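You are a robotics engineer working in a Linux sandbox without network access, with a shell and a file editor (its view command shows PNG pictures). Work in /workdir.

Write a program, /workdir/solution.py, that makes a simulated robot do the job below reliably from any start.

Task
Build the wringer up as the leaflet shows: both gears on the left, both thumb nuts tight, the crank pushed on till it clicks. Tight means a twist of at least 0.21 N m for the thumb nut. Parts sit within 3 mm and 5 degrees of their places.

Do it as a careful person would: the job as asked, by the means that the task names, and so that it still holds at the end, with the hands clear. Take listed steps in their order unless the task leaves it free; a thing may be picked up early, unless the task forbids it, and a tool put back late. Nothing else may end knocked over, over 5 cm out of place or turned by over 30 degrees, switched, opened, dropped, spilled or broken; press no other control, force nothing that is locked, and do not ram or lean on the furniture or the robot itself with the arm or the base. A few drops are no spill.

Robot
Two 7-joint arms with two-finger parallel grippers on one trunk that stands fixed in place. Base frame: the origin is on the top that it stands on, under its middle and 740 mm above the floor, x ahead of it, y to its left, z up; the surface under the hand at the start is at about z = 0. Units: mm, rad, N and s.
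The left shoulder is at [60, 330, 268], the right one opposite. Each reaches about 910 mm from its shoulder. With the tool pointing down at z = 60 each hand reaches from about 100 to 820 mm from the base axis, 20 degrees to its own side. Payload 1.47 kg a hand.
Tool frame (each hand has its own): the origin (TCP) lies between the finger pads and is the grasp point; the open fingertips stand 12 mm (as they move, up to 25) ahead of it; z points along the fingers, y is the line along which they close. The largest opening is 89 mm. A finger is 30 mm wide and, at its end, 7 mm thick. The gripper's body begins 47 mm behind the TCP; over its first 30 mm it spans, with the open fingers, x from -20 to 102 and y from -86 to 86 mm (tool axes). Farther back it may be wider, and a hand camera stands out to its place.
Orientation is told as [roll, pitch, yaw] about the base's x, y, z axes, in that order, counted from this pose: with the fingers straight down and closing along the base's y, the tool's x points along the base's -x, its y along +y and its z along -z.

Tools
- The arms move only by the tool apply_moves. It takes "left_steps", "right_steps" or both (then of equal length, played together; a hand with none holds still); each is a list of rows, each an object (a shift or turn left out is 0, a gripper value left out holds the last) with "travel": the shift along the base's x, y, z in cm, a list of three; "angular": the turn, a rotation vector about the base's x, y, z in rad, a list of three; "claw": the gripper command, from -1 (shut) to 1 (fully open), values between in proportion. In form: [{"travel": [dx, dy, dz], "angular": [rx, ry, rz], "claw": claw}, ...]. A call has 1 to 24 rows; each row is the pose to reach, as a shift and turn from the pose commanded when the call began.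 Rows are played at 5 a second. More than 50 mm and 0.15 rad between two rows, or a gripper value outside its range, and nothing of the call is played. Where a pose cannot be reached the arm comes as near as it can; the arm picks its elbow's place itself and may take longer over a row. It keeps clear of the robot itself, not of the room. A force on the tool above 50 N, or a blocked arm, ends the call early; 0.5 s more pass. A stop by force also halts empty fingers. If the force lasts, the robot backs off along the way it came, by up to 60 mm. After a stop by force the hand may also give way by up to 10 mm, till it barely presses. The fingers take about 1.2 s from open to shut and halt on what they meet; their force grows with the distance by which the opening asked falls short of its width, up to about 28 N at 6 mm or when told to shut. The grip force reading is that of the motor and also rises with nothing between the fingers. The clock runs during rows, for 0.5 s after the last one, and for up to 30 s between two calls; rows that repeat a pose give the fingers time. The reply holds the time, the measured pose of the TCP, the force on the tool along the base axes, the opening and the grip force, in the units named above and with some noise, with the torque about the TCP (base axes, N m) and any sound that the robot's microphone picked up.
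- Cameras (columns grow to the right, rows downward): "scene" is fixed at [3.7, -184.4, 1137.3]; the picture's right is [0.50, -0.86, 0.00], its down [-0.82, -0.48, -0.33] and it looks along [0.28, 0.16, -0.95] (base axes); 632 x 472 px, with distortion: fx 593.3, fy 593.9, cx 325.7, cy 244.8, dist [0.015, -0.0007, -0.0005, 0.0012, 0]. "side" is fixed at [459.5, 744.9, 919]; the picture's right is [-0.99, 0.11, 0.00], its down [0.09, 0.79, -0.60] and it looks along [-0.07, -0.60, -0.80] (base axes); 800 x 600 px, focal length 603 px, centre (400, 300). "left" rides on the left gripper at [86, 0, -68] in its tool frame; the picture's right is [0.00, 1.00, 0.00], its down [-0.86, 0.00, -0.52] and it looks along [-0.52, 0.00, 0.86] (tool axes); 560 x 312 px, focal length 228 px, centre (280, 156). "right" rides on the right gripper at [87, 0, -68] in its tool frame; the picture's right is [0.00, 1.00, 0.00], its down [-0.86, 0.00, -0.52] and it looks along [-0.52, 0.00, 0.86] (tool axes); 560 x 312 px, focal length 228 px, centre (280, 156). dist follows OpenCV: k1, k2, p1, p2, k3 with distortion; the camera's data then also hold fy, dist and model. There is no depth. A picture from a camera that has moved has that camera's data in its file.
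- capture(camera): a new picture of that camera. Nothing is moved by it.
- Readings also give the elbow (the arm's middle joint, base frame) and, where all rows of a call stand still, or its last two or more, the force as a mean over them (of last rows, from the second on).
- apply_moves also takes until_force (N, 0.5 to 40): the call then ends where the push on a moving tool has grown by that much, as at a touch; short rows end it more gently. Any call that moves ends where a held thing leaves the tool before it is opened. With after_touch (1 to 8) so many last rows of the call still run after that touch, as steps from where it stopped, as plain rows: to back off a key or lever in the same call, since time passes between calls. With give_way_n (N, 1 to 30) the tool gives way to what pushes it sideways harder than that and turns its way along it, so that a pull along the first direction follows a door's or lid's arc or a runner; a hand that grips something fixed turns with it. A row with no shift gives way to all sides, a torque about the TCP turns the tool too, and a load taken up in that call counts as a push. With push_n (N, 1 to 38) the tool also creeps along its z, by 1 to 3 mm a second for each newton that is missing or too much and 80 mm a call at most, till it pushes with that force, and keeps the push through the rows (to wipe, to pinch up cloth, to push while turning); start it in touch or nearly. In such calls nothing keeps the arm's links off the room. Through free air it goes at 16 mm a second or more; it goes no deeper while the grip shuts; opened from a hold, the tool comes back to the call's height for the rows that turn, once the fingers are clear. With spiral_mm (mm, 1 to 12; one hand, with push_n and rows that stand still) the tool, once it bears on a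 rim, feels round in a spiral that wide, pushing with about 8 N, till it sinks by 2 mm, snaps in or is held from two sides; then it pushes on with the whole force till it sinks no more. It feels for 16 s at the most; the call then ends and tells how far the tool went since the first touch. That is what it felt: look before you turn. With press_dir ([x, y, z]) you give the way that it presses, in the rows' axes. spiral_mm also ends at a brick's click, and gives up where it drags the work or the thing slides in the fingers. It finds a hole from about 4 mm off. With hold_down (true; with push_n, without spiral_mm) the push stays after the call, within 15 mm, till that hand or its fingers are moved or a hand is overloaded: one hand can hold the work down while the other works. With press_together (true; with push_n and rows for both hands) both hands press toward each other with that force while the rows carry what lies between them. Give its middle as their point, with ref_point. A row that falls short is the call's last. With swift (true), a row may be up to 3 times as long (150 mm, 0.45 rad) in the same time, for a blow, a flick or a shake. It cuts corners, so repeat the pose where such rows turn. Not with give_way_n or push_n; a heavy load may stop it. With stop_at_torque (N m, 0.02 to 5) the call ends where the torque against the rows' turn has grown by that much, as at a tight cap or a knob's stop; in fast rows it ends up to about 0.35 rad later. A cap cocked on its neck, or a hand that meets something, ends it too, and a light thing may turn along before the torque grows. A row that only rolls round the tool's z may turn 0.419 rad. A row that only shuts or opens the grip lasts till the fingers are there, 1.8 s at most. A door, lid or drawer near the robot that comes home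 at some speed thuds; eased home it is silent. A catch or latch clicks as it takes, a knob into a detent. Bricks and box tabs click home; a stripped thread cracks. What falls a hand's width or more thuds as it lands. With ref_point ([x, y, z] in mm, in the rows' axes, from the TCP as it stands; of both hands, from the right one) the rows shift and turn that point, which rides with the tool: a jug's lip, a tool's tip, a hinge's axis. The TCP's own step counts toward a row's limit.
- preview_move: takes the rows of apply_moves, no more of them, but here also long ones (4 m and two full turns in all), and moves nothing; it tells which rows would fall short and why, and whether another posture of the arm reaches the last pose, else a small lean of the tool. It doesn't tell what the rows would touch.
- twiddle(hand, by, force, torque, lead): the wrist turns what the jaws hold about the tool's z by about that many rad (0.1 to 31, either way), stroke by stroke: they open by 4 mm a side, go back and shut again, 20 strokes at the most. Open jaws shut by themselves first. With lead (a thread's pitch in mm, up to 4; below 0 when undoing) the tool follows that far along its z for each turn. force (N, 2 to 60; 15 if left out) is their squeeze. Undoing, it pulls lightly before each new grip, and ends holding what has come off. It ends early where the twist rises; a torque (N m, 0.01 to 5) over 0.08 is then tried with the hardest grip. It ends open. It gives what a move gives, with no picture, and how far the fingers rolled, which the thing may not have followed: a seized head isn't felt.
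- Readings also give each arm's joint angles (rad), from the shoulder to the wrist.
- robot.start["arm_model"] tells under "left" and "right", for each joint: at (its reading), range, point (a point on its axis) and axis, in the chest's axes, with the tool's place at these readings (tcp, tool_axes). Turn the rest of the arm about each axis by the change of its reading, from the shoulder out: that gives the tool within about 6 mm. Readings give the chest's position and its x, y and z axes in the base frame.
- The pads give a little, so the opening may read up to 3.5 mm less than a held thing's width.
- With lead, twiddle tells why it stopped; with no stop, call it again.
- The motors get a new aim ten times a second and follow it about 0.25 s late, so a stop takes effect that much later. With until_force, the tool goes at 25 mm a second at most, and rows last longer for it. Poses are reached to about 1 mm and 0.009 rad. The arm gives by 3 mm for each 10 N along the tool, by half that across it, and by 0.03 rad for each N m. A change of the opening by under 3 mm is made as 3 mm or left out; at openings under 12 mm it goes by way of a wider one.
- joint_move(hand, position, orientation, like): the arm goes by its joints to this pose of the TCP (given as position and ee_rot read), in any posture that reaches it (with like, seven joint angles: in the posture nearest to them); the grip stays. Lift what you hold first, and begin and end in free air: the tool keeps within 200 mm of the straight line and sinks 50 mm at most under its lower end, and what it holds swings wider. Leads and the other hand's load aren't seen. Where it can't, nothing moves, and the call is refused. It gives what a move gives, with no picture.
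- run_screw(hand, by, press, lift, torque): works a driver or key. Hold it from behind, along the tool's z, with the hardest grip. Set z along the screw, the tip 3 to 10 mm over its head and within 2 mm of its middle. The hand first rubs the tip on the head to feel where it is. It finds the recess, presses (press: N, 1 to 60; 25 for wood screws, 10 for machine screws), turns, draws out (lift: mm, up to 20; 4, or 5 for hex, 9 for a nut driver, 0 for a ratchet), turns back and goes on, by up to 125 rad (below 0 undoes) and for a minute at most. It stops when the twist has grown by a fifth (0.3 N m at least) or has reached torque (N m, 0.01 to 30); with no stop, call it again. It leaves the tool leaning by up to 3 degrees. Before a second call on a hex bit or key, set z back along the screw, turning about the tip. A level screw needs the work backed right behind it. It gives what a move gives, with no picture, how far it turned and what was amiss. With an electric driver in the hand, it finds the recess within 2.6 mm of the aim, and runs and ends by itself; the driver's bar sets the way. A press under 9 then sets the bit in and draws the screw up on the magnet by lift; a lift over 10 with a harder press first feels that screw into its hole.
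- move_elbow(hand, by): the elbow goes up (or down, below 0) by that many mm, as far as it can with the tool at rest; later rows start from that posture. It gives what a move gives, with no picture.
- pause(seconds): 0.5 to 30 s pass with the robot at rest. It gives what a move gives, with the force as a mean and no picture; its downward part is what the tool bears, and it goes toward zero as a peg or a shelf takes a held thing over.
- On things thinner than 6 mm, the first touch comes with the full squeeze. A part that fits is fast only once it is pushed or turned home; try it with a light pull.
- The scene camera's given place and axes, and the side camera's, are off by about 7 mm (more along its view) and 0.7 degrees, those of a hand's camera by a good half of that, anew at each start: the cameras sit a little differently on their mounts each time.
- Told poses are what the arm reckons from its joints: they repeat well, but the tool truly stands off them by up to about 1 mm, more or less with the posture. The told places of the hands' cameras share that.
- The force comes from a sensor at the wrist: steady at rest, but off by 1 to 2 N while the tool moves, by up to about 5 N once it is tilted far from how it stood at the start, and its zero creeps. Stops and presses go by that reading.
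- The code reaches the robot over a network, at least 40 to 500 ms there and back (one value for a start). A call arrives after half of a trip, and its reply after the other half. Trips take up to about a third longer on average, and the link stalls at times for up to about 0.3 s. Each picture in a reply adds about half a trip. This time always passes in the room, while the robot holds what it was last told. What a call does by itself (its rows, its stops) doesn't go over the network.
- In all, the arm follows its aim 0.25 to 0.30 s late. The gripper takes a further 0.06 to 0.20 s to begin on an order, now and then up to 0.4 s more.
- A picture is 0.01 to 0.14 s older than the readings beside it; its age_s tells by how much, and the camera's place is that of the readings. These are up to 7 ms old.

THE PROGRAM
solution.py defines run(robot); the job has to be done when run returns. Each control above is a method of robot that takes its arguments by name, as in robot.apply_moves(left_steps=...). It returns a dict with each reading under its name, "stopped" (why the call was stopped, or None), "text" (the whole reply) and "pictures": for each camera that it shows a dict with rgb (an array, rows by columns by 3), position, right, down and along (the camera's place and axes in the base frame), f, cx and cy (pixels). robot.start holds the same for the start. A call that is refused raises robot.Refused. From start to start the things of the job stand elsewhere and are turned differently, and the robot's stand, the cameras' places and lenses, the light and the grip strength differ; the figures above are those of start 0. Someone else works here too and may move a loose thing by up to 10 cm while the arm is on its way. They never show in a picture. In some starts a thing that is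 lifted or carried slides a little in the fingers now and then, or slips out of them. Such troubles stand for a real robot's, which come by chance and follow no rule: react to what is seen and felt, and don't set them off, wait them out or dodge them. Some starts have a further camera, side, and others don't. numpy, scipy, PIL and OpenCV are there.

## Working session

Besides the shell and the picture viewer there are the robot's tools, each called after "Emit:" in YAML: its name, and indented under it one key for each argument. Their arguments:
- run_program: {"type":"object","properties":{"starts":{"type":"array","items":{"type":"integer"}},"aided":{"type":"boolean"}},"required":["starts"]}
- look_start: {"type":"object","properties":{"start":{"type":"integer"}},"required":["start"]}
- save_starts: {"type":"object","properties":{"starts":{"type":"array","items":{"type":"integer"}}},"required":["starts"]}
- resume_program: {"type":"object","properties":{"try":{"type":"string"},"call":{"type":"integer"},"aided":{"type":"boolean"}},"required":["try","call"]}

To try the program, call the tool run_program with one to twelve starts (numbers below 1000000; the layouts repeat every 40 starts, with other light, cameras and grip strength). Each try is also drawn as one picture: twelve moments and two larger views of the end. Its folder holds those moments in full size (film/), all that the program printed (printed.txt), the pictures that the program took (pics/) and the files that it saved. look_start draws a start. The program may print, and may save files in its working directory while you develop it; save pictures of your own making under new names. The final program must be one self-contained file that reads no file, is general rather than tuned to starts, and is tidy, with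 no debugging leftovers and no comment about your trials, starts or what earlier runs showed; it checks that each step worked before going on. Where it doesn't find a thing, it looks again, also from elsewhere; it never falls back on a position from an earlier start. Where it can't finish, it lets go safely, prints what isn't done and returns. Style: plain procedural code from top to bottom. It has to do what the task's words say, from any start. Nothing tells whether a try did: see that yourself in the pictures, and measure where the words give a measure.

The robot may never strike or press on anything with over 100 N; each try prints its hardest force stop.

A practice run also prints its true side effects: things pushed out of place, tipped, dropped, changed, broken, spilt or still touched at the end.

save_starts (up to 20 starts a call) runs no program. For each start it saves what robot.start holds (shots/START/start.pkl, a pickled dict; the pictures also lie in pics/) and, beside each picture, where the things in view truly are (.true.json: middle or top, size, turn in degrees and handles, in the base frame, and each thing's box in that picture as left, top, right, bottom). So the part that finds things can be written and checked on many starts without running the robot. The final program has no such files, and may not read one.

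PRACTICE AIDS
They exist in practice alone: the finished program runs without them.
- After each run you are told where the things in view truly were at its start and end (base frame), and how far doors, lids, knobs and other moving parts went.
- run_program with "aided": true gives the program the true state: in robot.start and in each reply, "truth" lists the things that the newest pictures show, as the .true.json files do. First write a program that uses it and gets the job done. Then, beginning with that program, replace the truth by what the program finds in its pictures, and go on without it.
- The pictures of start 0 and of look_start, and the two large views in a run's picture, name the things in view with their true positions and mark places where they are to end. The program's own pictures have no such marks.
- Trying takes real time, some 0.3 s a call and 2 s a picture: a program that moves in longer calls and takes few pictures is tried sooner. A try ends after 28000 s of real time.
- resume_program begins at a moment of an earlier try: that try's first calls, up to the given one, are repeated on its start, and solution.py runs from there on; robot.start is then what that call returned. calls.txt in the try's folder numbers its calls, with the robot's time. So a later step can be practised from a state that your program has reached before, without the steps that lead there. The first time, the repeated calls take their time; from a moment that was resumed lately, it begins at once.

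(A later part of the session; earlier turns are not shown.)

```bash
cd /workdir; cat src/50_hold.py
```

```text
# ---------------------------------------------------------------- taking and putting down

# The tool's lean in degrees, how far the fingertips' lower corner then stands behind what they pinch, and a price.
LEANS = ((0, 15.5, 0), (20, 8.6, 0), (35, 3.4, 0), (50, -1.7, 0), (65, -6.9, 0),
         (12, 22, 1.5), (27, 15, 1.5), (42, 6, 1.5), (52, 3, 1.5), (62, 0.5, 1.5))


def chance_leans(count=50):
    """Rows like those of LEANS, drawn from all that still have the pads over what they pinch."""
    leans = world.dice.uniform(1, 68, count)
    farthest_back = np.minimum(31 * np.cos(np.radians(leans)) - 4, 7.5 / np.tan(np.radians(leans)))
    return np.column_stack([leans, world.dice.uniform(4 - leans / 6, farthest_back), np.zeros(count)])


def ways_down(tool):
    """The paths by which the tool may come to a grasp: aslant, from high above, or along its fingers."""
    up, back = unit(Z - tool[2, 1] * tool[:3, 1]), -tool[:3, 2]
    in_frame = over_frame(tool[:3, 3])
    slanted = [(up + back) / (up + back)[2] * height + 15 * up for height in (70, 25, 0)]
    plumb = [(height + 15) * Z for height in (*np.arange(max(230 - tool[2, 3], 70), 30, -45), 25, 0)]
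    endwise = [back * length + 2 * Z for length in ((90, 65, 40, 15) if in_frame else (130, 100, 70, 40, 15))]
    return [[pose(offset) @ tool for offset in (*way, 0 * Z)] for way in (slanted, plumb, endwise)[int(in_frame):]]


def path_to(plan, tool):
    """The path of a plan, moved so that it ends at this pose."""
    return [pose(stop[:3, 3] - plan.path[-1][:3, 3]) @ tool for stop in plan.path]


def leaning(plan):
    return 0.04 * np.degrees(np.arccos(min(-plan.path[-1][2, 2], 1)))


def reaches(hand, hold, part, lies):
    """The plans that bring the open hand round a part, for each of the poses in which it might lie."""
    things, plans = obstacles(part) + world.racks + world.unknown, []
    for lie in lies:
        for spare, gap, price in ((16, 5, 0), (11, 1.5, 1), (8, 0, 3), (6, -1.5, 8)):
            rows, tool = hand_balls(hold.width + spare), lie @ hold.pose
            paths = ways_down(tool) if hand_fits([tool], rows, things, gap) else []
            paths.sort(key=lambda path: -min(column_gap(path, rows).min(), COLUMN_GAP))
            path = next((path for path in paths if hand_fits(path, rows, things, gap)), None)
            plan = path and posture(hand, path, rows, things, gap)
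            if plan:
                plan.cost += price + leaning(plan) / 2 + (path is not paths[0])
                plans.append(Record(**vars(plan), hold=hold, opening=hold.width + spare, lie=lie))
                break
    return plans


def fittings(hand, hold, step):
    """The plans that bring a part, so held, to its place in the wringer."""
    things, plans = obstacles(*unfitted(step.kind)) + world.unknown, []
    for twin in step.kind.twins:
        path = [tool_at(step, twin, invert(hold.pose), stop) for stop in step.stops]
        plan = posture(hand, path, hand_balls(hold.width + 7), things, 0, spare=1.2 if step.kind is NUT else 0)
        if plan:
            plans.append(Record(**vars(plan) | {"cost": plan.cost + leaning(plan)}, twin=twin))
    return plans


def tool_at(step, twin, grip, stop):
    """Where the tool is when the part in it is so many mm short of its release."""
    return world.frame.pose @ pose(step.way * stop) @ step.release @ twin @ invert(grip)


def best_pair(firsts, seconds):
    """The cost of the two plans that go best together, and those plans; or None."""
    pairs = [(first.cost + second.cost + 0.25 * np.abs(first.track[0] - second.track[0]).max(), first, second)
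             for first in firsts for second in seconds]
    return min(pairs, key=lambda pair: pair[0], default=None)


def plan_transfer(part, lie, offers):
    """The best way to take a part that lies so and to fit it with the same grip, or None."""
    if lie[:3, :3] @ part.kind.ready @ -Z < 0.96:
        return None
    lies = [lie @ twin for twin in part.kind.twins]
    pairs = [best_pair(reaches(hand, hold, part, lies), plans) for hand, hold, plans in offers]
    return min(filter(None, pairs), key=lambda pair: pair[0], default=None)


def is_handy(pair, offers):
    """Whether such a way is not much more awkward than the fitting itself has to be."""
    return pair is not None and pair[0] < min(plan.cost for *_, plans in offers for plan in plans) + 7


def go_in(plan):
    """Moves to the start of a plan whose path leads in among things, and notes the way out."""
    go(plan)
    world.way_out[plan.hand] = plan.path


def come_out(hand):
    """Leaves by the way that the hand came in."""
    path, world.way_out[hand] = world.way_out[hand], None
    if path:
        way = unit(path[0][:3, 3] - path[-1][:3, 3])
        left = (path[0][:3, 3] - tool_of(hand)[:3, 3]) @ way
        if left > 30:
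            glide(hand, pose(18 * unit(path[-2][:3, 3] - path[-1][:3, 3])) @ world.commanded[hand], 8, guard=25)
        if left > 3:
            glide(hand, pose(way * ((path[0][:3, 3] - tool_of(hand)[:3, 3]) @ way)) @ world.commanded[hand], 14)


def lies_still(hand, part, reaches, least, within):
    """Fits a part to a new picture; tells whether it is within so many mm of its old place, or else hidden."""
    views, expected = showing(snap(hand), part), part.pose
    examine(views, part, reaches)
    if views and (part.support < least or apart(part.pose, expected) > within):
        part.pose = expected
        return False
    return True


def on_bottom(part, short):
    """Whether fingers that stopped so far above their grasp stand on the bottom of a pan that fell upside down."""
    return bool(part.kind is PAN and part.taken is not None and world.reading["stopped"] and 4 < short < 22)


def come_down(part, plan):
    """Brings the open fingers round a part, looking twice on the way; gives the tool pose that was aimed at."""
    hand, mapped = plan.hand, part.pose
    if lies_still(hand, part, (8, 5, 3, 2), 0.45, 8):
        plan.lie, seen = part.pose @ invert(mapped) @ plan.lie, part.pose
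        path = path_to(plan, plan.lie @ plan.hold.pose)
        if glide(hand, path[-3], 10, guard=7) and lies_still(hand, part, (4, 3, 2), 0.3, 4):
            part.pose = seen
            if all(glide(hand, stop, 10, guard=7) for stop in path[-2:]):
                return path[-1]
            if apart(tool_of(hand), path[-1]) < 3:
                glide(hand, shift(z=0.7) @ tool_of(hand))
                return path[-1]
            world.upturned |= on_bottom(part, (tool_of(hand) - path[-1])[2, 3])
    world.misses.append(plan)
    if "out of reach" in world.reading["text"]:
        raise Setback(f"the {hand} hand does not reach the {part.kind.name}")
    part.sure = False
    raise Setback(f"the {part.kind.name} does not lie as it was seen")


def shut_on(part, hand, width):
    """Shuts a hand on a part of this width; tells whether it is held."""
    set_opening(hand, 0)
    if not width - 4.5 < opening_of(hand) < width + 3:
        return False
    world.load[hand], part.hand, part.width = part, hand, opening_of(hand)
    return True


def can_rise(part, plan):
    """Whether a part that lies as in a plan stays clear of things on that plan's way out."""
    gaps = [from_things(new_part(part.kind, pose(share * (plan.path[0] - plan.path[-1])[:3, 3]) @ plan.lie),
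                        obstacles(part)) for share in np.linspace(0, 1, 16)]
    return min(gaps) > min(gaps[0], 0) - 1


def draw_clear(part, plan):
    """Slides a held part out from under what it would hit as it rises; gives the plan for where it then is."""
    for lie in [] if can_rise(part, plan) else slides(part):
        moved = lie @ invert(part.pose)
        for onward in reaches(plan.hand, plan.hold, part, [moved @ plan.lie]):
            if can_rise(part, onward):
                glide(plan.hand, shift(z=1.5) @ world.commanded[plan.hand])
                glide(plan.hand, moved @ world.commanded[plan.hand], 4, guard=12)
                world.way_out[plan.hand] = onward.path
                return onward
    return plan


def pick_up(part, plan):
    hand = plan.hand
    set_opening(hand, plan.opening)
    go_in(plan)
    tool = come_down(part, plan)
    if not shut_on(part, hand, plan.hold.width):
        part.sure = False
        world.misses.append(plan)
        set_opening(hand, plan.opening)
        raise Setback(f"the {part.kind.name} was not caught")
    part.taken = part.grip = shift(z=(tool - tool_of(hand))[:3, 3] @ tool[:3, 2]) @ invert(plan.hold.pose)
    part.home, world.upturned = plan, False
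    part.home = draw_clear(part, plan)
    come_out(hand)


def put_down(part, plan):
    hand = part.hand
    go_in(plan)
    path = path_to(plan, plan.lie @ invert(part.grip))
    if glide(hand, path[-2], 10, guard=6):
        glide(hand, shift(z=-3) @ path[-1], 3, guard=3)
    if not world.reading["stopped"] and apart(tool_of(hand), path[-1]) > 6:
        world.misses.append(plan)
        raise Setback(f"the {hand} hand does not reach down with the {part.kind.name}")
    let_go(part, sure=False)
    set_opening(hand, plan.opening)
    come_out(hand)
    if part.kind is not PAN or part.pose[2, 2] > 0.8:
        look_closely(middle(part) * [1, 1, 0], [part.kind])


def loose_holds(kind, lie, resting, leans=LEANS):
    """Ways to take a part that lies so, only to put it down resting so.

    Where the fingertips come down on the table first, a small part is let go that little way above it.
    """
    lying = Record(shape=kind.shape, pose=lie)
    ground = 0 if is_large(kind) else max(lowest(lying), 0)
    for (lean, behind, price), way, twin, (centre, closing, width) in itertools.product(
            leans, BOTH, kind.twins[:6] if kind.turns == 0 else [np.eye(4)], kind.pinches):
        centre, closing = carry(lie @ twin, np.array(centre)), (lie @ twin)[:3, :3] @ closing
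        if abs(closing[2]) < (0.6 if is_large(kind) else 0.3) and (lean or way > 0):
            level, angle = unit(closing * [1, 1, 0]), np.radians(lean)
            back = np.cross(level, Z) * way
            along = -np.cos(angle) * Z - np.sin(angle) * back
            corner = centre * [1, 1, 0] + back * behind + Z * max(centre[2] - 10, ground + 2)
            tips = corner - 15.5 * (np.cos(angle) * back - np.sin(angle) * Z)
            for side in BOTH if kind.turns or (tips - centre) @ along > -1 else ():
                tool = grasp(tips, side * level, along, width).pose
                lifts = [lift for lift in ((0,) if is_large(kind) else (0, 3, 5, 7, 9, 11))
                         if hand_fits([shift(z=lift) @ resting @ invert(lie) @ tool], hand_balls(width + 8), [], 0)]
                if lifts and hand_fits([tool], hand_balls(width + 11), [lying], -0.5):
                    awkward = lifts[0] / 2 + np.linalg.norm(centre - middle(lying)) / 40 + max(width - 70, 0)
                    yield Record(pose=invert(lie) @ tool, width=width, lift=lifts[0], price=price + awkward)


def free_lies(part, resting):
    """Poses on the open table, near the part and the frame, for a part that rests so."""
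    inner = cv2.erode(np.uint8(world.table), np.ones((41, 41), np.uint8), borderValue=0) > 0
    spots = map_cells(0)[::14, ::14][inner[::14, ::14]]
    things, rows = obstacles(part) + world.racks + world.unknown, balls(part.shape)
    spots = spots[(room(spots + 30 * Z, 0, things, 45) > 0) & (spots[:, 0] > 150) & (from_columns(spots) > 190)]
    order = np.linalg.norm(spots - middle(part), axis=1) + np.linalg.norm(spots - middle(world.frame), axis=1)
    for spot, angle in itertools.product(spots[np.argsort(order)[:40]], range(0, 360, 45)):
        lie = pose(spot) @ turn(Z, angle) @ resting
        if room(carry(shift(z=0.6) @ lie, rows[:, :3]), rows[:, 3], things, 25).min() > 0:
            yield lie


def takes(part, holds, lie):
    """Plans to take a part that lies so, by these holds and either hand."""
    return (plan for hold in holds for hand in HANDS for plan in reaches(hand, hold, part, [lie]))


def plan_put(part, resting, serves, leans=LEANS):
    """The plans to take a part by the easiest hold and to put it down, resting so, where that serves; or None."""
    ends = [part.pose] + [part.pose @ shift(z=part.shape.high[2]) @ turn(X, 180)] * (part.kind.turns == 0)
    picks = sorted((pick for lie in ends for pick in takes(part, loose_holds(part.kind, lie, resting, leans), lie)),
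                   key=lambda pick: pick.cost + pick.hold.price)[:12]
    lies, useless = list(free_lies(part, resting)) if picks else [], set()
    for pick, index in itertools.product(picks, range(len(lies))):
        puts = [] if index in useless else reaches(pick.hand, pick.hold, part, [shift(z=pick.hold.lift) @ lies[index]])
        if puts and puts[0].cost < pick.cost + 8:
            if serves(lies[index]):
                return pick, puts[0]
            useless.add(index)
    return None


def on_end(side):
    """The pose of a pan that stands on one end, leaning so that it falls on its bottom at the origin."""
    return shift(y=64 * side) @ rested(PAN, unit((0, side, -0.42)))


def plan_relay(part, offers):
    """The plans to put a part down ready for fitting, or else so that it can be turned so next; or None."""
    kind, lying, ready = part.kind, -part.pose[2, :3], rested(part.kind, part.kind.ready)
    upright, plans = lying @ kind.ready > 0.8, None

    def serves(lie):
        return (from_things(new_part(kind, lie), obstacles(part) + world.racks) > 15
                and is_handy(plan_transfer(part, lie, offers), offers))

    for resting in [rested(kind, lying)] if upright else map(on_end, BOTH) if kind is PAN else [ready]:
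        plans = plans or plan_put(part, resting, lambda lie: serves(lie @ invert(resting) @ ready))
    for down in sorted(kind.rests, key=lambda down: -down @ lying):
        onward = [] if plans or down @ kind.ready > 0.8 else list(loose_holds(kind, rested(kind, down), ready))
        if onward:
            plans = plan_put(part, rested(kind, down),
                             lambda lie: len(list(takes(part, onward, lie))) > len(onward) / 3)
    return plans


def plan_rescue(part):
    """The plans to take a part out of a tight spot in any way at all and to put it in the open; or None."""
    for leans in (LEANS, chance_leans(), chance_leans()):
        plans = plan_put(part, rested(part.kind, -part.pose[2, :3]), lambda lie: apart(lie, part.pose) > 80, leans)
        if plans:
            return plans
        if part.kind.turns == 0:
            part.pose = part.pose @ turn(Z, world.dice.uniform(0, 30))
    return None


def relay(part, plans):
    """Takes a part and puts it down again by a pair of plans; tells whether there were any."""
    if plans:
        pick_up(part, plans[0])
        put_down(part, plans[1])
    return plans is not None


def presses(part):
    """Ways to set the shut fingertips, or their lowest edge, just over the top of a part."""
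    points = carry(part.pose, hulls(part.shape).reshape(-1, 3))
    top = pose(points[points[:, 2] > points[:, 2].max() - 1.5].mean(0) + 4 * Z)
    for lean, roll, heading in itertools.product((0, 25, 45, 58, 70, 80), (0, 90, 270, 180), range(0, 360, 20)):
        tips = top @ turn(Z, heading) @ turn(Y, lean) @ pose(rotation=FINGERS_DOWN) @ turn(Z, roll)
        tool = tips @ shift(*np.sign(tips[2, :2].round(3)) * (15.5, 7.5), -fingertip(0))
        if lean or not roll:
            yield Record(pose=invert(part.pose) @ tool, width=0)


def slides(part):
    """The poses to which a part can slide along the ground, those with most room to take it first."""
    things, ends = obstacles(part) + world.racks + world.unknown, []
    holds = list(loose_holds(part.kind, part.pose, rested(part.kind, -part.pose[2, :3])))
    touching = min(from_things(part, things), 0) - 1
    for heading, length in itertools.product(range(0, 360, 30), (20, 40, 70)):
        lies = [pose(turn(Z, heading)[:3, 0] * far) @ part.pose for far in range(10, length + 1, 10)]
        if all(from_things(new_part(part.kind, lie), things) > touching for lie in lies):
            hands = [([lies[-1] @ hold.pose], hand_balls(hold.width + 14)) for hold in holds]
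            free = sum(column_gap(*hand)[0] > 5 and hand_fits(*hand, things, 1) for hand in hands)
            ends.append((length / 40 - free, lies[-1]))
    return [lie for _, lie in sorted(ends, key=lambda end: end[0])]


def drag(part):
    """Draws a part that can't be taken into more room, under the shut fingertips; tells whether it could."""
    plans = sorted(itertools.islice(takes(part, presses(part), part.pose), 14), key=lambda plan: plan.cost)
    for lie, plan in itertools.product(slides(part)[:8] if plans else [], plans):
        if reaches(plan.hand, plan.hold, part, [lie]):
            hand, travel = plan.hand, (lie - part.pose)[:3, 3]
            set_opening(hand, 0)
            go_in(plan)
            glide(hand, shift(z=-24) @ come_down(part, plan), 2, guard=4)
            glide(hand, shift(z=-1.5) @ world.commanded[hand])
            glide(hand, pose(travel) @ world.commanded[hand], 4, guard=18)
            glide(hand, shift(z=5) @ tool_of(hand))
            part.pose, part.sure = lie, False
            come_out(hand)
            return True
    return False
```

```bash
cd /workdir; cat src/60_fit.py
```

```text
# ---------------------------------------------------------------- fitting parts to the wringer

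GRIP_LEEWAY = leeway((3, 0.5, 3), (0.7, 5, 0.7))
WATCHES = [*itertools.product((165, 220, 300, 420), (12, 30, 50)), (240, 72), (300, 72), (420, 72)]
END_PLAY = 2.5
PITCH = 1.25
THREAD = 9
SLIPS = [shift(), shift(z=5), shift(x=5), shift(x=-5), turn(Y, 9), turn(Y, -9)]
SEARCH = [(0, 0), (0, 0), (1.5, 0), (-1.5, 0), (0.7, 1.3), (-0.7, -1.3), (-0.7, 1.3), (0.7, -1.3), (3.2, 0), (-3.2, 0)]


def near_frame(without):
    return [part for part in world.parts if part.fitted and part is not without] + [world.leaflet]


def fit_to_frame(views, part, guess, spread, reaches, pivot=None):
    """Fits a part from a guess on, with the frame as the measure of where the cameras are."""
    guessed = Record(shape=part.shape, pose=guess, hand=part.hand)
    return fit(views, guessed, spread, reaches, pivot, [world.frame], near_frame(part), (0.7, 0.1), (0.3, 0.03))


def measure_grip(part, hands):
    """Measures how the part sits in the fingers, as seen against the frame.

    Between the pads it can only have slid and turned; of a stubby part, the pictures tell little about the turn.
    """
    views, tool, slid = snap(*hands), tool_of(part.hand), part.grip @ invert(part.taken)
    stubby = np.max(part.shape.high - part.shape.low) < 40
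    turned = turn(Y, np.degrees(np.arctan2(slid[0, 2], slid[2, 2])) * (0.5 if stubby else 1))
    loose = GRIP_LEEWAY * np.repeat([1, 0.2 if stubby else 1], 3)

    def attempt(slip, spread, reaches):
        guess = tool @ slip @ shift(slid[0, 3], 0, slid[2, 3]) @ turned @ part.taken
        return fit_to_frame(views, part, guess, spread, reaches, tool)

    best = attempt(shift(), loose * [0.3, 1, 0.3, 1, 0.3, 1], (3, 3, 2))
    for slip in SLIPS[:1 if best.support > 0.8 else 4 if stubby else 6]:
        slipped = attempt(slip, loose, (7, 4, 3, 2))
        if slipped.support > max(best.support + 0.05, 0.45):
            best = slipped
    part.pose, part.grip, part.support = best.pose, invert(tool) @ best.pose, best.support


def information(view, part, pivot):
    edges = visible_edges(view, part, [world.frame, *near_frame(part)])
    rows = twist_rows(edges, pivot)
    return rows.T * (edges.weight * edges.contour * np.where(edges.tint == STEEL, 0.3, 1)) @ rows


def post_watcher(part, plan):
    """Brings the other hand's camera to where it adds most to what the holding hand's camera sees."""
    hand = part.hand
    company = claimed(hand, np.vstack([plan.track, joints_of(hand)]), hand_balls(part.width + 20, part))
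    levers = np.array([np.hstack([np.eye(3), np.cross(corner, np.eye(3))])
                       for corner in carry(part.grip, corners(part.shape))])
    held = {stop: Record(shape=part.shape, pose=plan.path[stop] @ part.grip) for stop in (0, 2)}
    plans = aims(OTHER[hand], middle(held[2]), WATCHES, company)
    costs = 0.1 * np.array([effort(watch) for watch in plans])
    for stop, weight in ((0, 0.15), (2, 0.5)):
        tool, holding = plan.path[stop], (hand, plan.track[stop])
        known = np.diag(GRIP_LEEWAY ** -2) + 0.3 * information(outlook(hand, holding), held[stop], tool)
        for index, watch in enumerate(plans):
            view = outlook(watch.hand, holding, (watch.hand, watch.track[0]))
            doubt = np.linalg.inv(known + information(view, held[stop], tool))
            costs[index] += weight * np.log(np.einsum("nij,jk,nik->", levers, doubt, levers))
    return go_to_any([plans[index] for index in np.argsort(costs)]) + [hand]


def line_up(part, step, twin, hands, stop, within):
    """Measures and corrects till the part stands in line at a stop, within so many mm."""
    for _ in range(3):
        measure_grip(part, hands)
        if part.support < 0.25 and is_large(part.kind):
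            raise Setback(f"the {step.name} is not seen in the fingers")
        if not hand_fits([tool_at(step, twin, part.grip, 0)], hand_balls(part.width), obstacles(), -4):
            raise Setback(f"the {step.name} has slid too far in the fingers")
        target = tool_at(step, twin, part.grip, stop)
        glide(part.hand, target, 4, guard=8)
        if farthest(part.shape, target @ part.grip, part.pose) < within:
            return


def draw_back(part, step, twin, stop):
    """Takes a held part straight back to a stop."""
    way = world.frame.pose[:3, :3] @ step.way
    left = (tool_at(step, twin, part.grip, stop) - tool_of(part.hand))[:3, 3] @ way
    glide(part.hand, pose(way * left) @ world.commanded[part.hand], 8, guard=25)


def approach(part, step, twin, hands):
    """Takes a held part from clear of the frame to just before its entry."""
    for _ in range(3):
        line_up(part, step, twin, hands, step.stops[0], 8)
        if glide(part.hand, tool_at(step, twin, part.grip, step.stops[2]), 10, guard=8):
            return
        draw_back(part, step, twin, step.stops[0])
    raise Setback(f"the {step.name} touched before its entry")


def insert(part, step, twin, hands):
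    """Takes a held part from before its entry to its release, under a force guard."""
    hand, axes = part.hand, world.frame.pose[:3, :3]
    way = axes @ step.way
    for along, across in SEARCH:
        line_up(part, step, twin, hands, step.stops[2], 2.5)
        offset = tool_of(hand)[:3, :2] @ [along, across]
        offset = pose(offset - offset @ way * way)
        if along or across:
            glide(hand, offset @ tool_at(step, twin, part.grip, step.stops[2]), 4, guard=8)
        glide(hand, offset @ tool_at(step, twin, part.grip, -0.3 * step.push), 5, guard=step.push or 8)
        if (tool_of(hand) - tool_at(step, twin, part.grip, 0))[:3, 3] @ way < step.short:
            if step.aside:
                glide(hand, pose(axes @ X * step.aside) @ world.commanded[hand], 1)
            return
        draw_back(part, step, twin, step.stops[2])
    raise Setback(f"the {step.name} did not go in")


def clicked():
    return "snap" in world.sounds or "click" in world.sounds


def shove(hand, travel, guard):
    """Pushes against a thing, and then eases off where the hand stands."""
    target = pose(travel) @ world.commanded[hand]
    glide(hand, target, 1.5, guard=guard)
    if not world.reading["stopped"]:
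        world.commanded[hand] = target
        glide(hand, tool_of(hand))
    world.commanded[hand] = tool_of(hand)


def press_hub(part, way, guard):
    """Lets go of the crank, presses on its hub with the shut fingertips and takes hold of it again."""
    hand, width, held = part.hand, part.width, world.commanded[part.hand]
    let_go(part, sure=True)
    set_opening(hand, width + 12)
    glide(hand, pose(40 * way) @ held, 10, guard=10)
    set_opening(hand, 0)
    edge = min(carry(held, np.array([(15.5, 0, fingertip(0)), (-15.5, 0, fingertip(0))])), key=lambda end: end @ way)
    touching = pose(carry(part.pose, -23 * Y) - edge) @ held
    glide(hand, pose(8 * way) @ touching, 6, guard=10)
    shove(hand, -32 * way, guard)
    glide(hand, pose(40 * way) @ held, 10)
    set_opening(hand, width + 12)
    glide(hand, held, 6, guard=8)
    if not shut_on(part, hand, width):
        part.sure = False
        raise Setback("the crank came off again")


def push_on(part, step, hands):
    """Pushes the crank on till it clicks."""
    way = world.frame.pose[:3, :3] @ step.way
    shove(part.hand, -24 * way, 30)
    for guard in (38, None, None):
        if not clicked():
            measure_grip(part, hands)
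            press_hub(part, way, guard)
    if not clicked():
        raise Setback("the crank did not click")


def crank_offset(part, seat, hands):
    """How far the crank is seen to stand inward of its seat, and by how many degrees it has swung."""
    views, spread = snap(*hands), leeway((0.7, 3, 0.7), (0.5, 6, 0.5))
    results = [fit_to_frame(views, part, seat @ turn(Y, swing), spread, (7, 4, 3, 2), seat)
               for swing in range(-42, 43, 14)]
    travel, spin = difference(np.eye(4), invert(seat) @ max(results, key=lambda result: result.support).pose)
    return np.clip(travel[1], -END_PLAY, END_PLAY), np.degrees(spin[1])


def hang_crank(part, step, hand, hands):
    """Turns the crank to and fro, which sets the pressure blocks upright, till it hangs straight amid its play."""
    seat = world.frame.pose @ step.seat
    held, inward, swing = invert(seat) @ world.commanded[hand], END_PLAY, 0
    for _ in range(4):
        glide(hand, seat @ held, 6, guard=8)
        set_opening(hand, 0)
        held = shift(y=-inward) @ held
        for angle in (-26, -swing):
            glide(hand, seat @ turn(Y, angle) @ held, 1, guard=20)
        set_opening(hand, part.width + 12)
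        glide(hand, seat @ shift(y=-70) @ held, 10, guard=15)
        inward, swing = crank_offset(part, seat, hands)
        if abs(inward) < 1.3 and abs(swing) < 2:
            return


def centre_on_nut(hand, step, height):
    """Sets the open jaws squarely round a nut that stands so high over its seat."""
    if opening_of(hand) < 38:
        set_opening(hand, 42)
    tool = world.commanded[hand]
    upright = pose(tool[:3, 3], squared_up([tool[:3, 0] * [1, 1, 0], tool[:3, 1] * [1, 1, 0], -Z]))
    off = (world.frame.pose @ step.seat @ shift(z=height) @ NUT.grasps[0].pose - tool)[:3, 3]
    glide(hand, pose(off - np.clip(off, -0.6, 0.6)) @ upright, 4, guard=8)


def tighten(hand, step, height=THREAD):
    """Runs a nut down from a height; tells whether it took the torque. One that binds early is backed off first."""
    turned, misses = max(THREAD - height, 0) / PITCH * 2 * np.pi, 0
    for torque in (0.3, 0.3, 0.3, 0.3, 0.3, 0.26, 0.26, 0.23):
        centre_on_nut(hand, step, max(THREAD - turned * PITCH / (2 * np.pi), 2))
        reply = act("twiddle", hand=hand, by=20.0, lead=PITCH, torque=torque)
        turned, stopped = turned + reply["fingers rolled"], reply["stopped"] or ""
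        if "twist" in stopped and turned > 20:
            return True
        if "twist" in stopped:
            act("twiddle", hand=hand, by=-3.0, lead=-PITCH)
        misses += "nothing" in stopped
        if misses > 1 or turned > 100:
            break
    return False


def fit_at_seat(views, part, step):
    """Fits a part from its seat on, and from a little short of it; gives the best result."""
    results = [fit_to_frame(views, part, pose(step.way * lift) @ world.frame.pose @ step.seat, leeway(2, 3), (4, 3, 2))
               for lift in (0, 5, 10)]
    return max(results, key=lambda result: result.support + 0.08 * (result is results[0]))


def inspect(part, step, hands):
    """Raises a setback if a part that was let go is seen off its seat, or is missed there and found elsewhere."""
    views, seat = snap(*hands), world.frame.pose @ step.seat
    for looks_left in (2, 1, 0):
        best = fit_at_seat(views, part, step)
        part.pose, part.support = seat, best.support
        if (best.support > (0.55 if part.kind is BLOCK else 0.4)
                and farthest(part.shape, best.pose, seat) < (9 if part.kind is CRANK else 4.5)):
            return
        if looks_left:
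            views += view_from(plan_look(middle(part), 240, 5, views))
    seated = middle(part)
    part.fitted, part.sure = False, best.support > 0.55
    if part.sure:
        part.pose = best.pose
    else:
        with contextlib.suppress(Setback):
            find_again(part)
    if part.sure and (best.support > 0.55 or np.linalg.norm(middle(part) - seated) > 4):
        raise Setback(f"the {step.name} is not in its place")
    part.pose, part.fitted, part.sure = seat, True, True


def dropped_in(part, step):
    """Whether a part that left the hand over its seat is seen to have come down there, or a nut on its stud.

    If it has caught on the way instead, it is entered in the map as it hangs.
    """
    seat, views = world.frame.pose @ step.seat, []
    if step.kind is CRANK or part.pose is None or apart(part.pose, seat) > 1.5 * (part.pose - seat)[2, 3] + 10:
        return False
    for _ in range(3):
        views += view_from(plan_look(middle(new_part(part.kind, seat)) + 25 * Z, 260, 5, views))
    if not views:
        return False
    best = fit_at_seat(views, part, step)
    place = shift(z=np.clip((best.pose - seat)[2, 3], 0, THREAD + 3) if step.kind is NUT else 0) @ seat
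    if best.support > 0.6 and farthest(part.shape, best.pose, place) < 3.5:
        part.pose, part.sure = place, True
        return True
    if not part.sure:
        trials = [propped(views, new_part(part.kind, shift(z=lift) @ seat), 8) for lift in range(0, step.stops[0], 12)]
        found = propped(views, max(trials, key=lambda trial: trial.support), 30)
        if found.support > 0.72 and not is_known(found):
            part.pose, part.sure = found.pose, True
    return False


def offers_for(step):
    """Each hand and hold by which a step's part can be fitted, with the plans for that."""
    offers = [(hand, hold, plans) for hand in HANDS for hold in step.kind.grasps
              if (plans := fittings(hand, hold, step))]
    if not offers:
        raise Setback(f"no hand reaches the place of the {step.name}")
    return offers


def fetch(step):
    """Takes up a part for a step, so that it can be fitted; gives it and the plan for fitting it."""
    offers = offers_for(step)
    for relays_left in (3, 2, 1, 0):
        for part in unfitted(step.kind):
            if not part.sure:
                find_again(part)
        spares = [part for part in unfitted(step.kind) if over_frame(middle(part))] or unfitted(step.kind)
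        choices = [(*pair, part) for part in spares if (pair := plan_transfer(part, part.pose, offers))]
        best = min(choices, key=lambda choice: choice[0], default=None)
        if relays_left and not is_handy(best, offers):
            if any(relay(part, plan_relay(part, offers)) for part in spares):
                continue
            if best is None and any(relay(part, plan_rescue(part)) or drag(part) for part in spares):
                continue
        if best is None:
            break
        _, pick, plan, part = best
        pick_up(part, pick)
        return part, plan
    places = [middle(part) for part in spares if part.sure]
    for part in world.parts:
        if part.sure and not part.fitted and any(np.linalg.norm(middle(part) - place) < 150 for place in places):
            part.sure = False
    raise Setback(f"no way was found to bring the {step.name} to its place")


def leave(part, step, hands, tight):
    """Takes the last of the hands away from a fitted part, and looks that over."""
    set_opening(hands[-1], part.width + 8)
    come_out(hands[-1])
    inspect(part, step, hands)
    if not tight:
        print(f"The {step.name} did not take its torque.")


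def take_over(part, step):
    """Finishes a step whose part has dropped in by itself."""
    if step.kind is not NUT:
        part.fitted = True
        return
    plan = min((plan for *_, plans in offers_for(step) for plan in plans), key=effort)
    set_opening(plan.hand, 42)
    go_in(plan)
    glide(plan.hand, plan.path[-1], 10, guard=8)
    part.fitted, part.width = True, NUT.grasps[0].width
    leave(part, step, [plan.hand], tighten(plan.hand, step, (part.pose - world.frame.pose @ step.seat)[2, 3]))


def do_step(step):
    for part in unfitted(step.kind):
        if dropped_in(part, step):
            take_over(part, step)
            return
    part, plan = fetch(step)
    go_in(plan)
    hands = post_watcher(part, plan)
    approach(part, step, plan.twin, hands)
    world.sounds = ""
    insert(part, step, plan.twin, hands)
    if step.kind is CRANK:
        push_on(part, step, hands)
    let_go(part, sure=True)
    part.fitted = True
    if step.kind is CRANK:
        hang_crank(part, step, plan.hand, hands)
    leave(part, step, hands, step.kind is not NUT or tighten(plan.hand, step))
```

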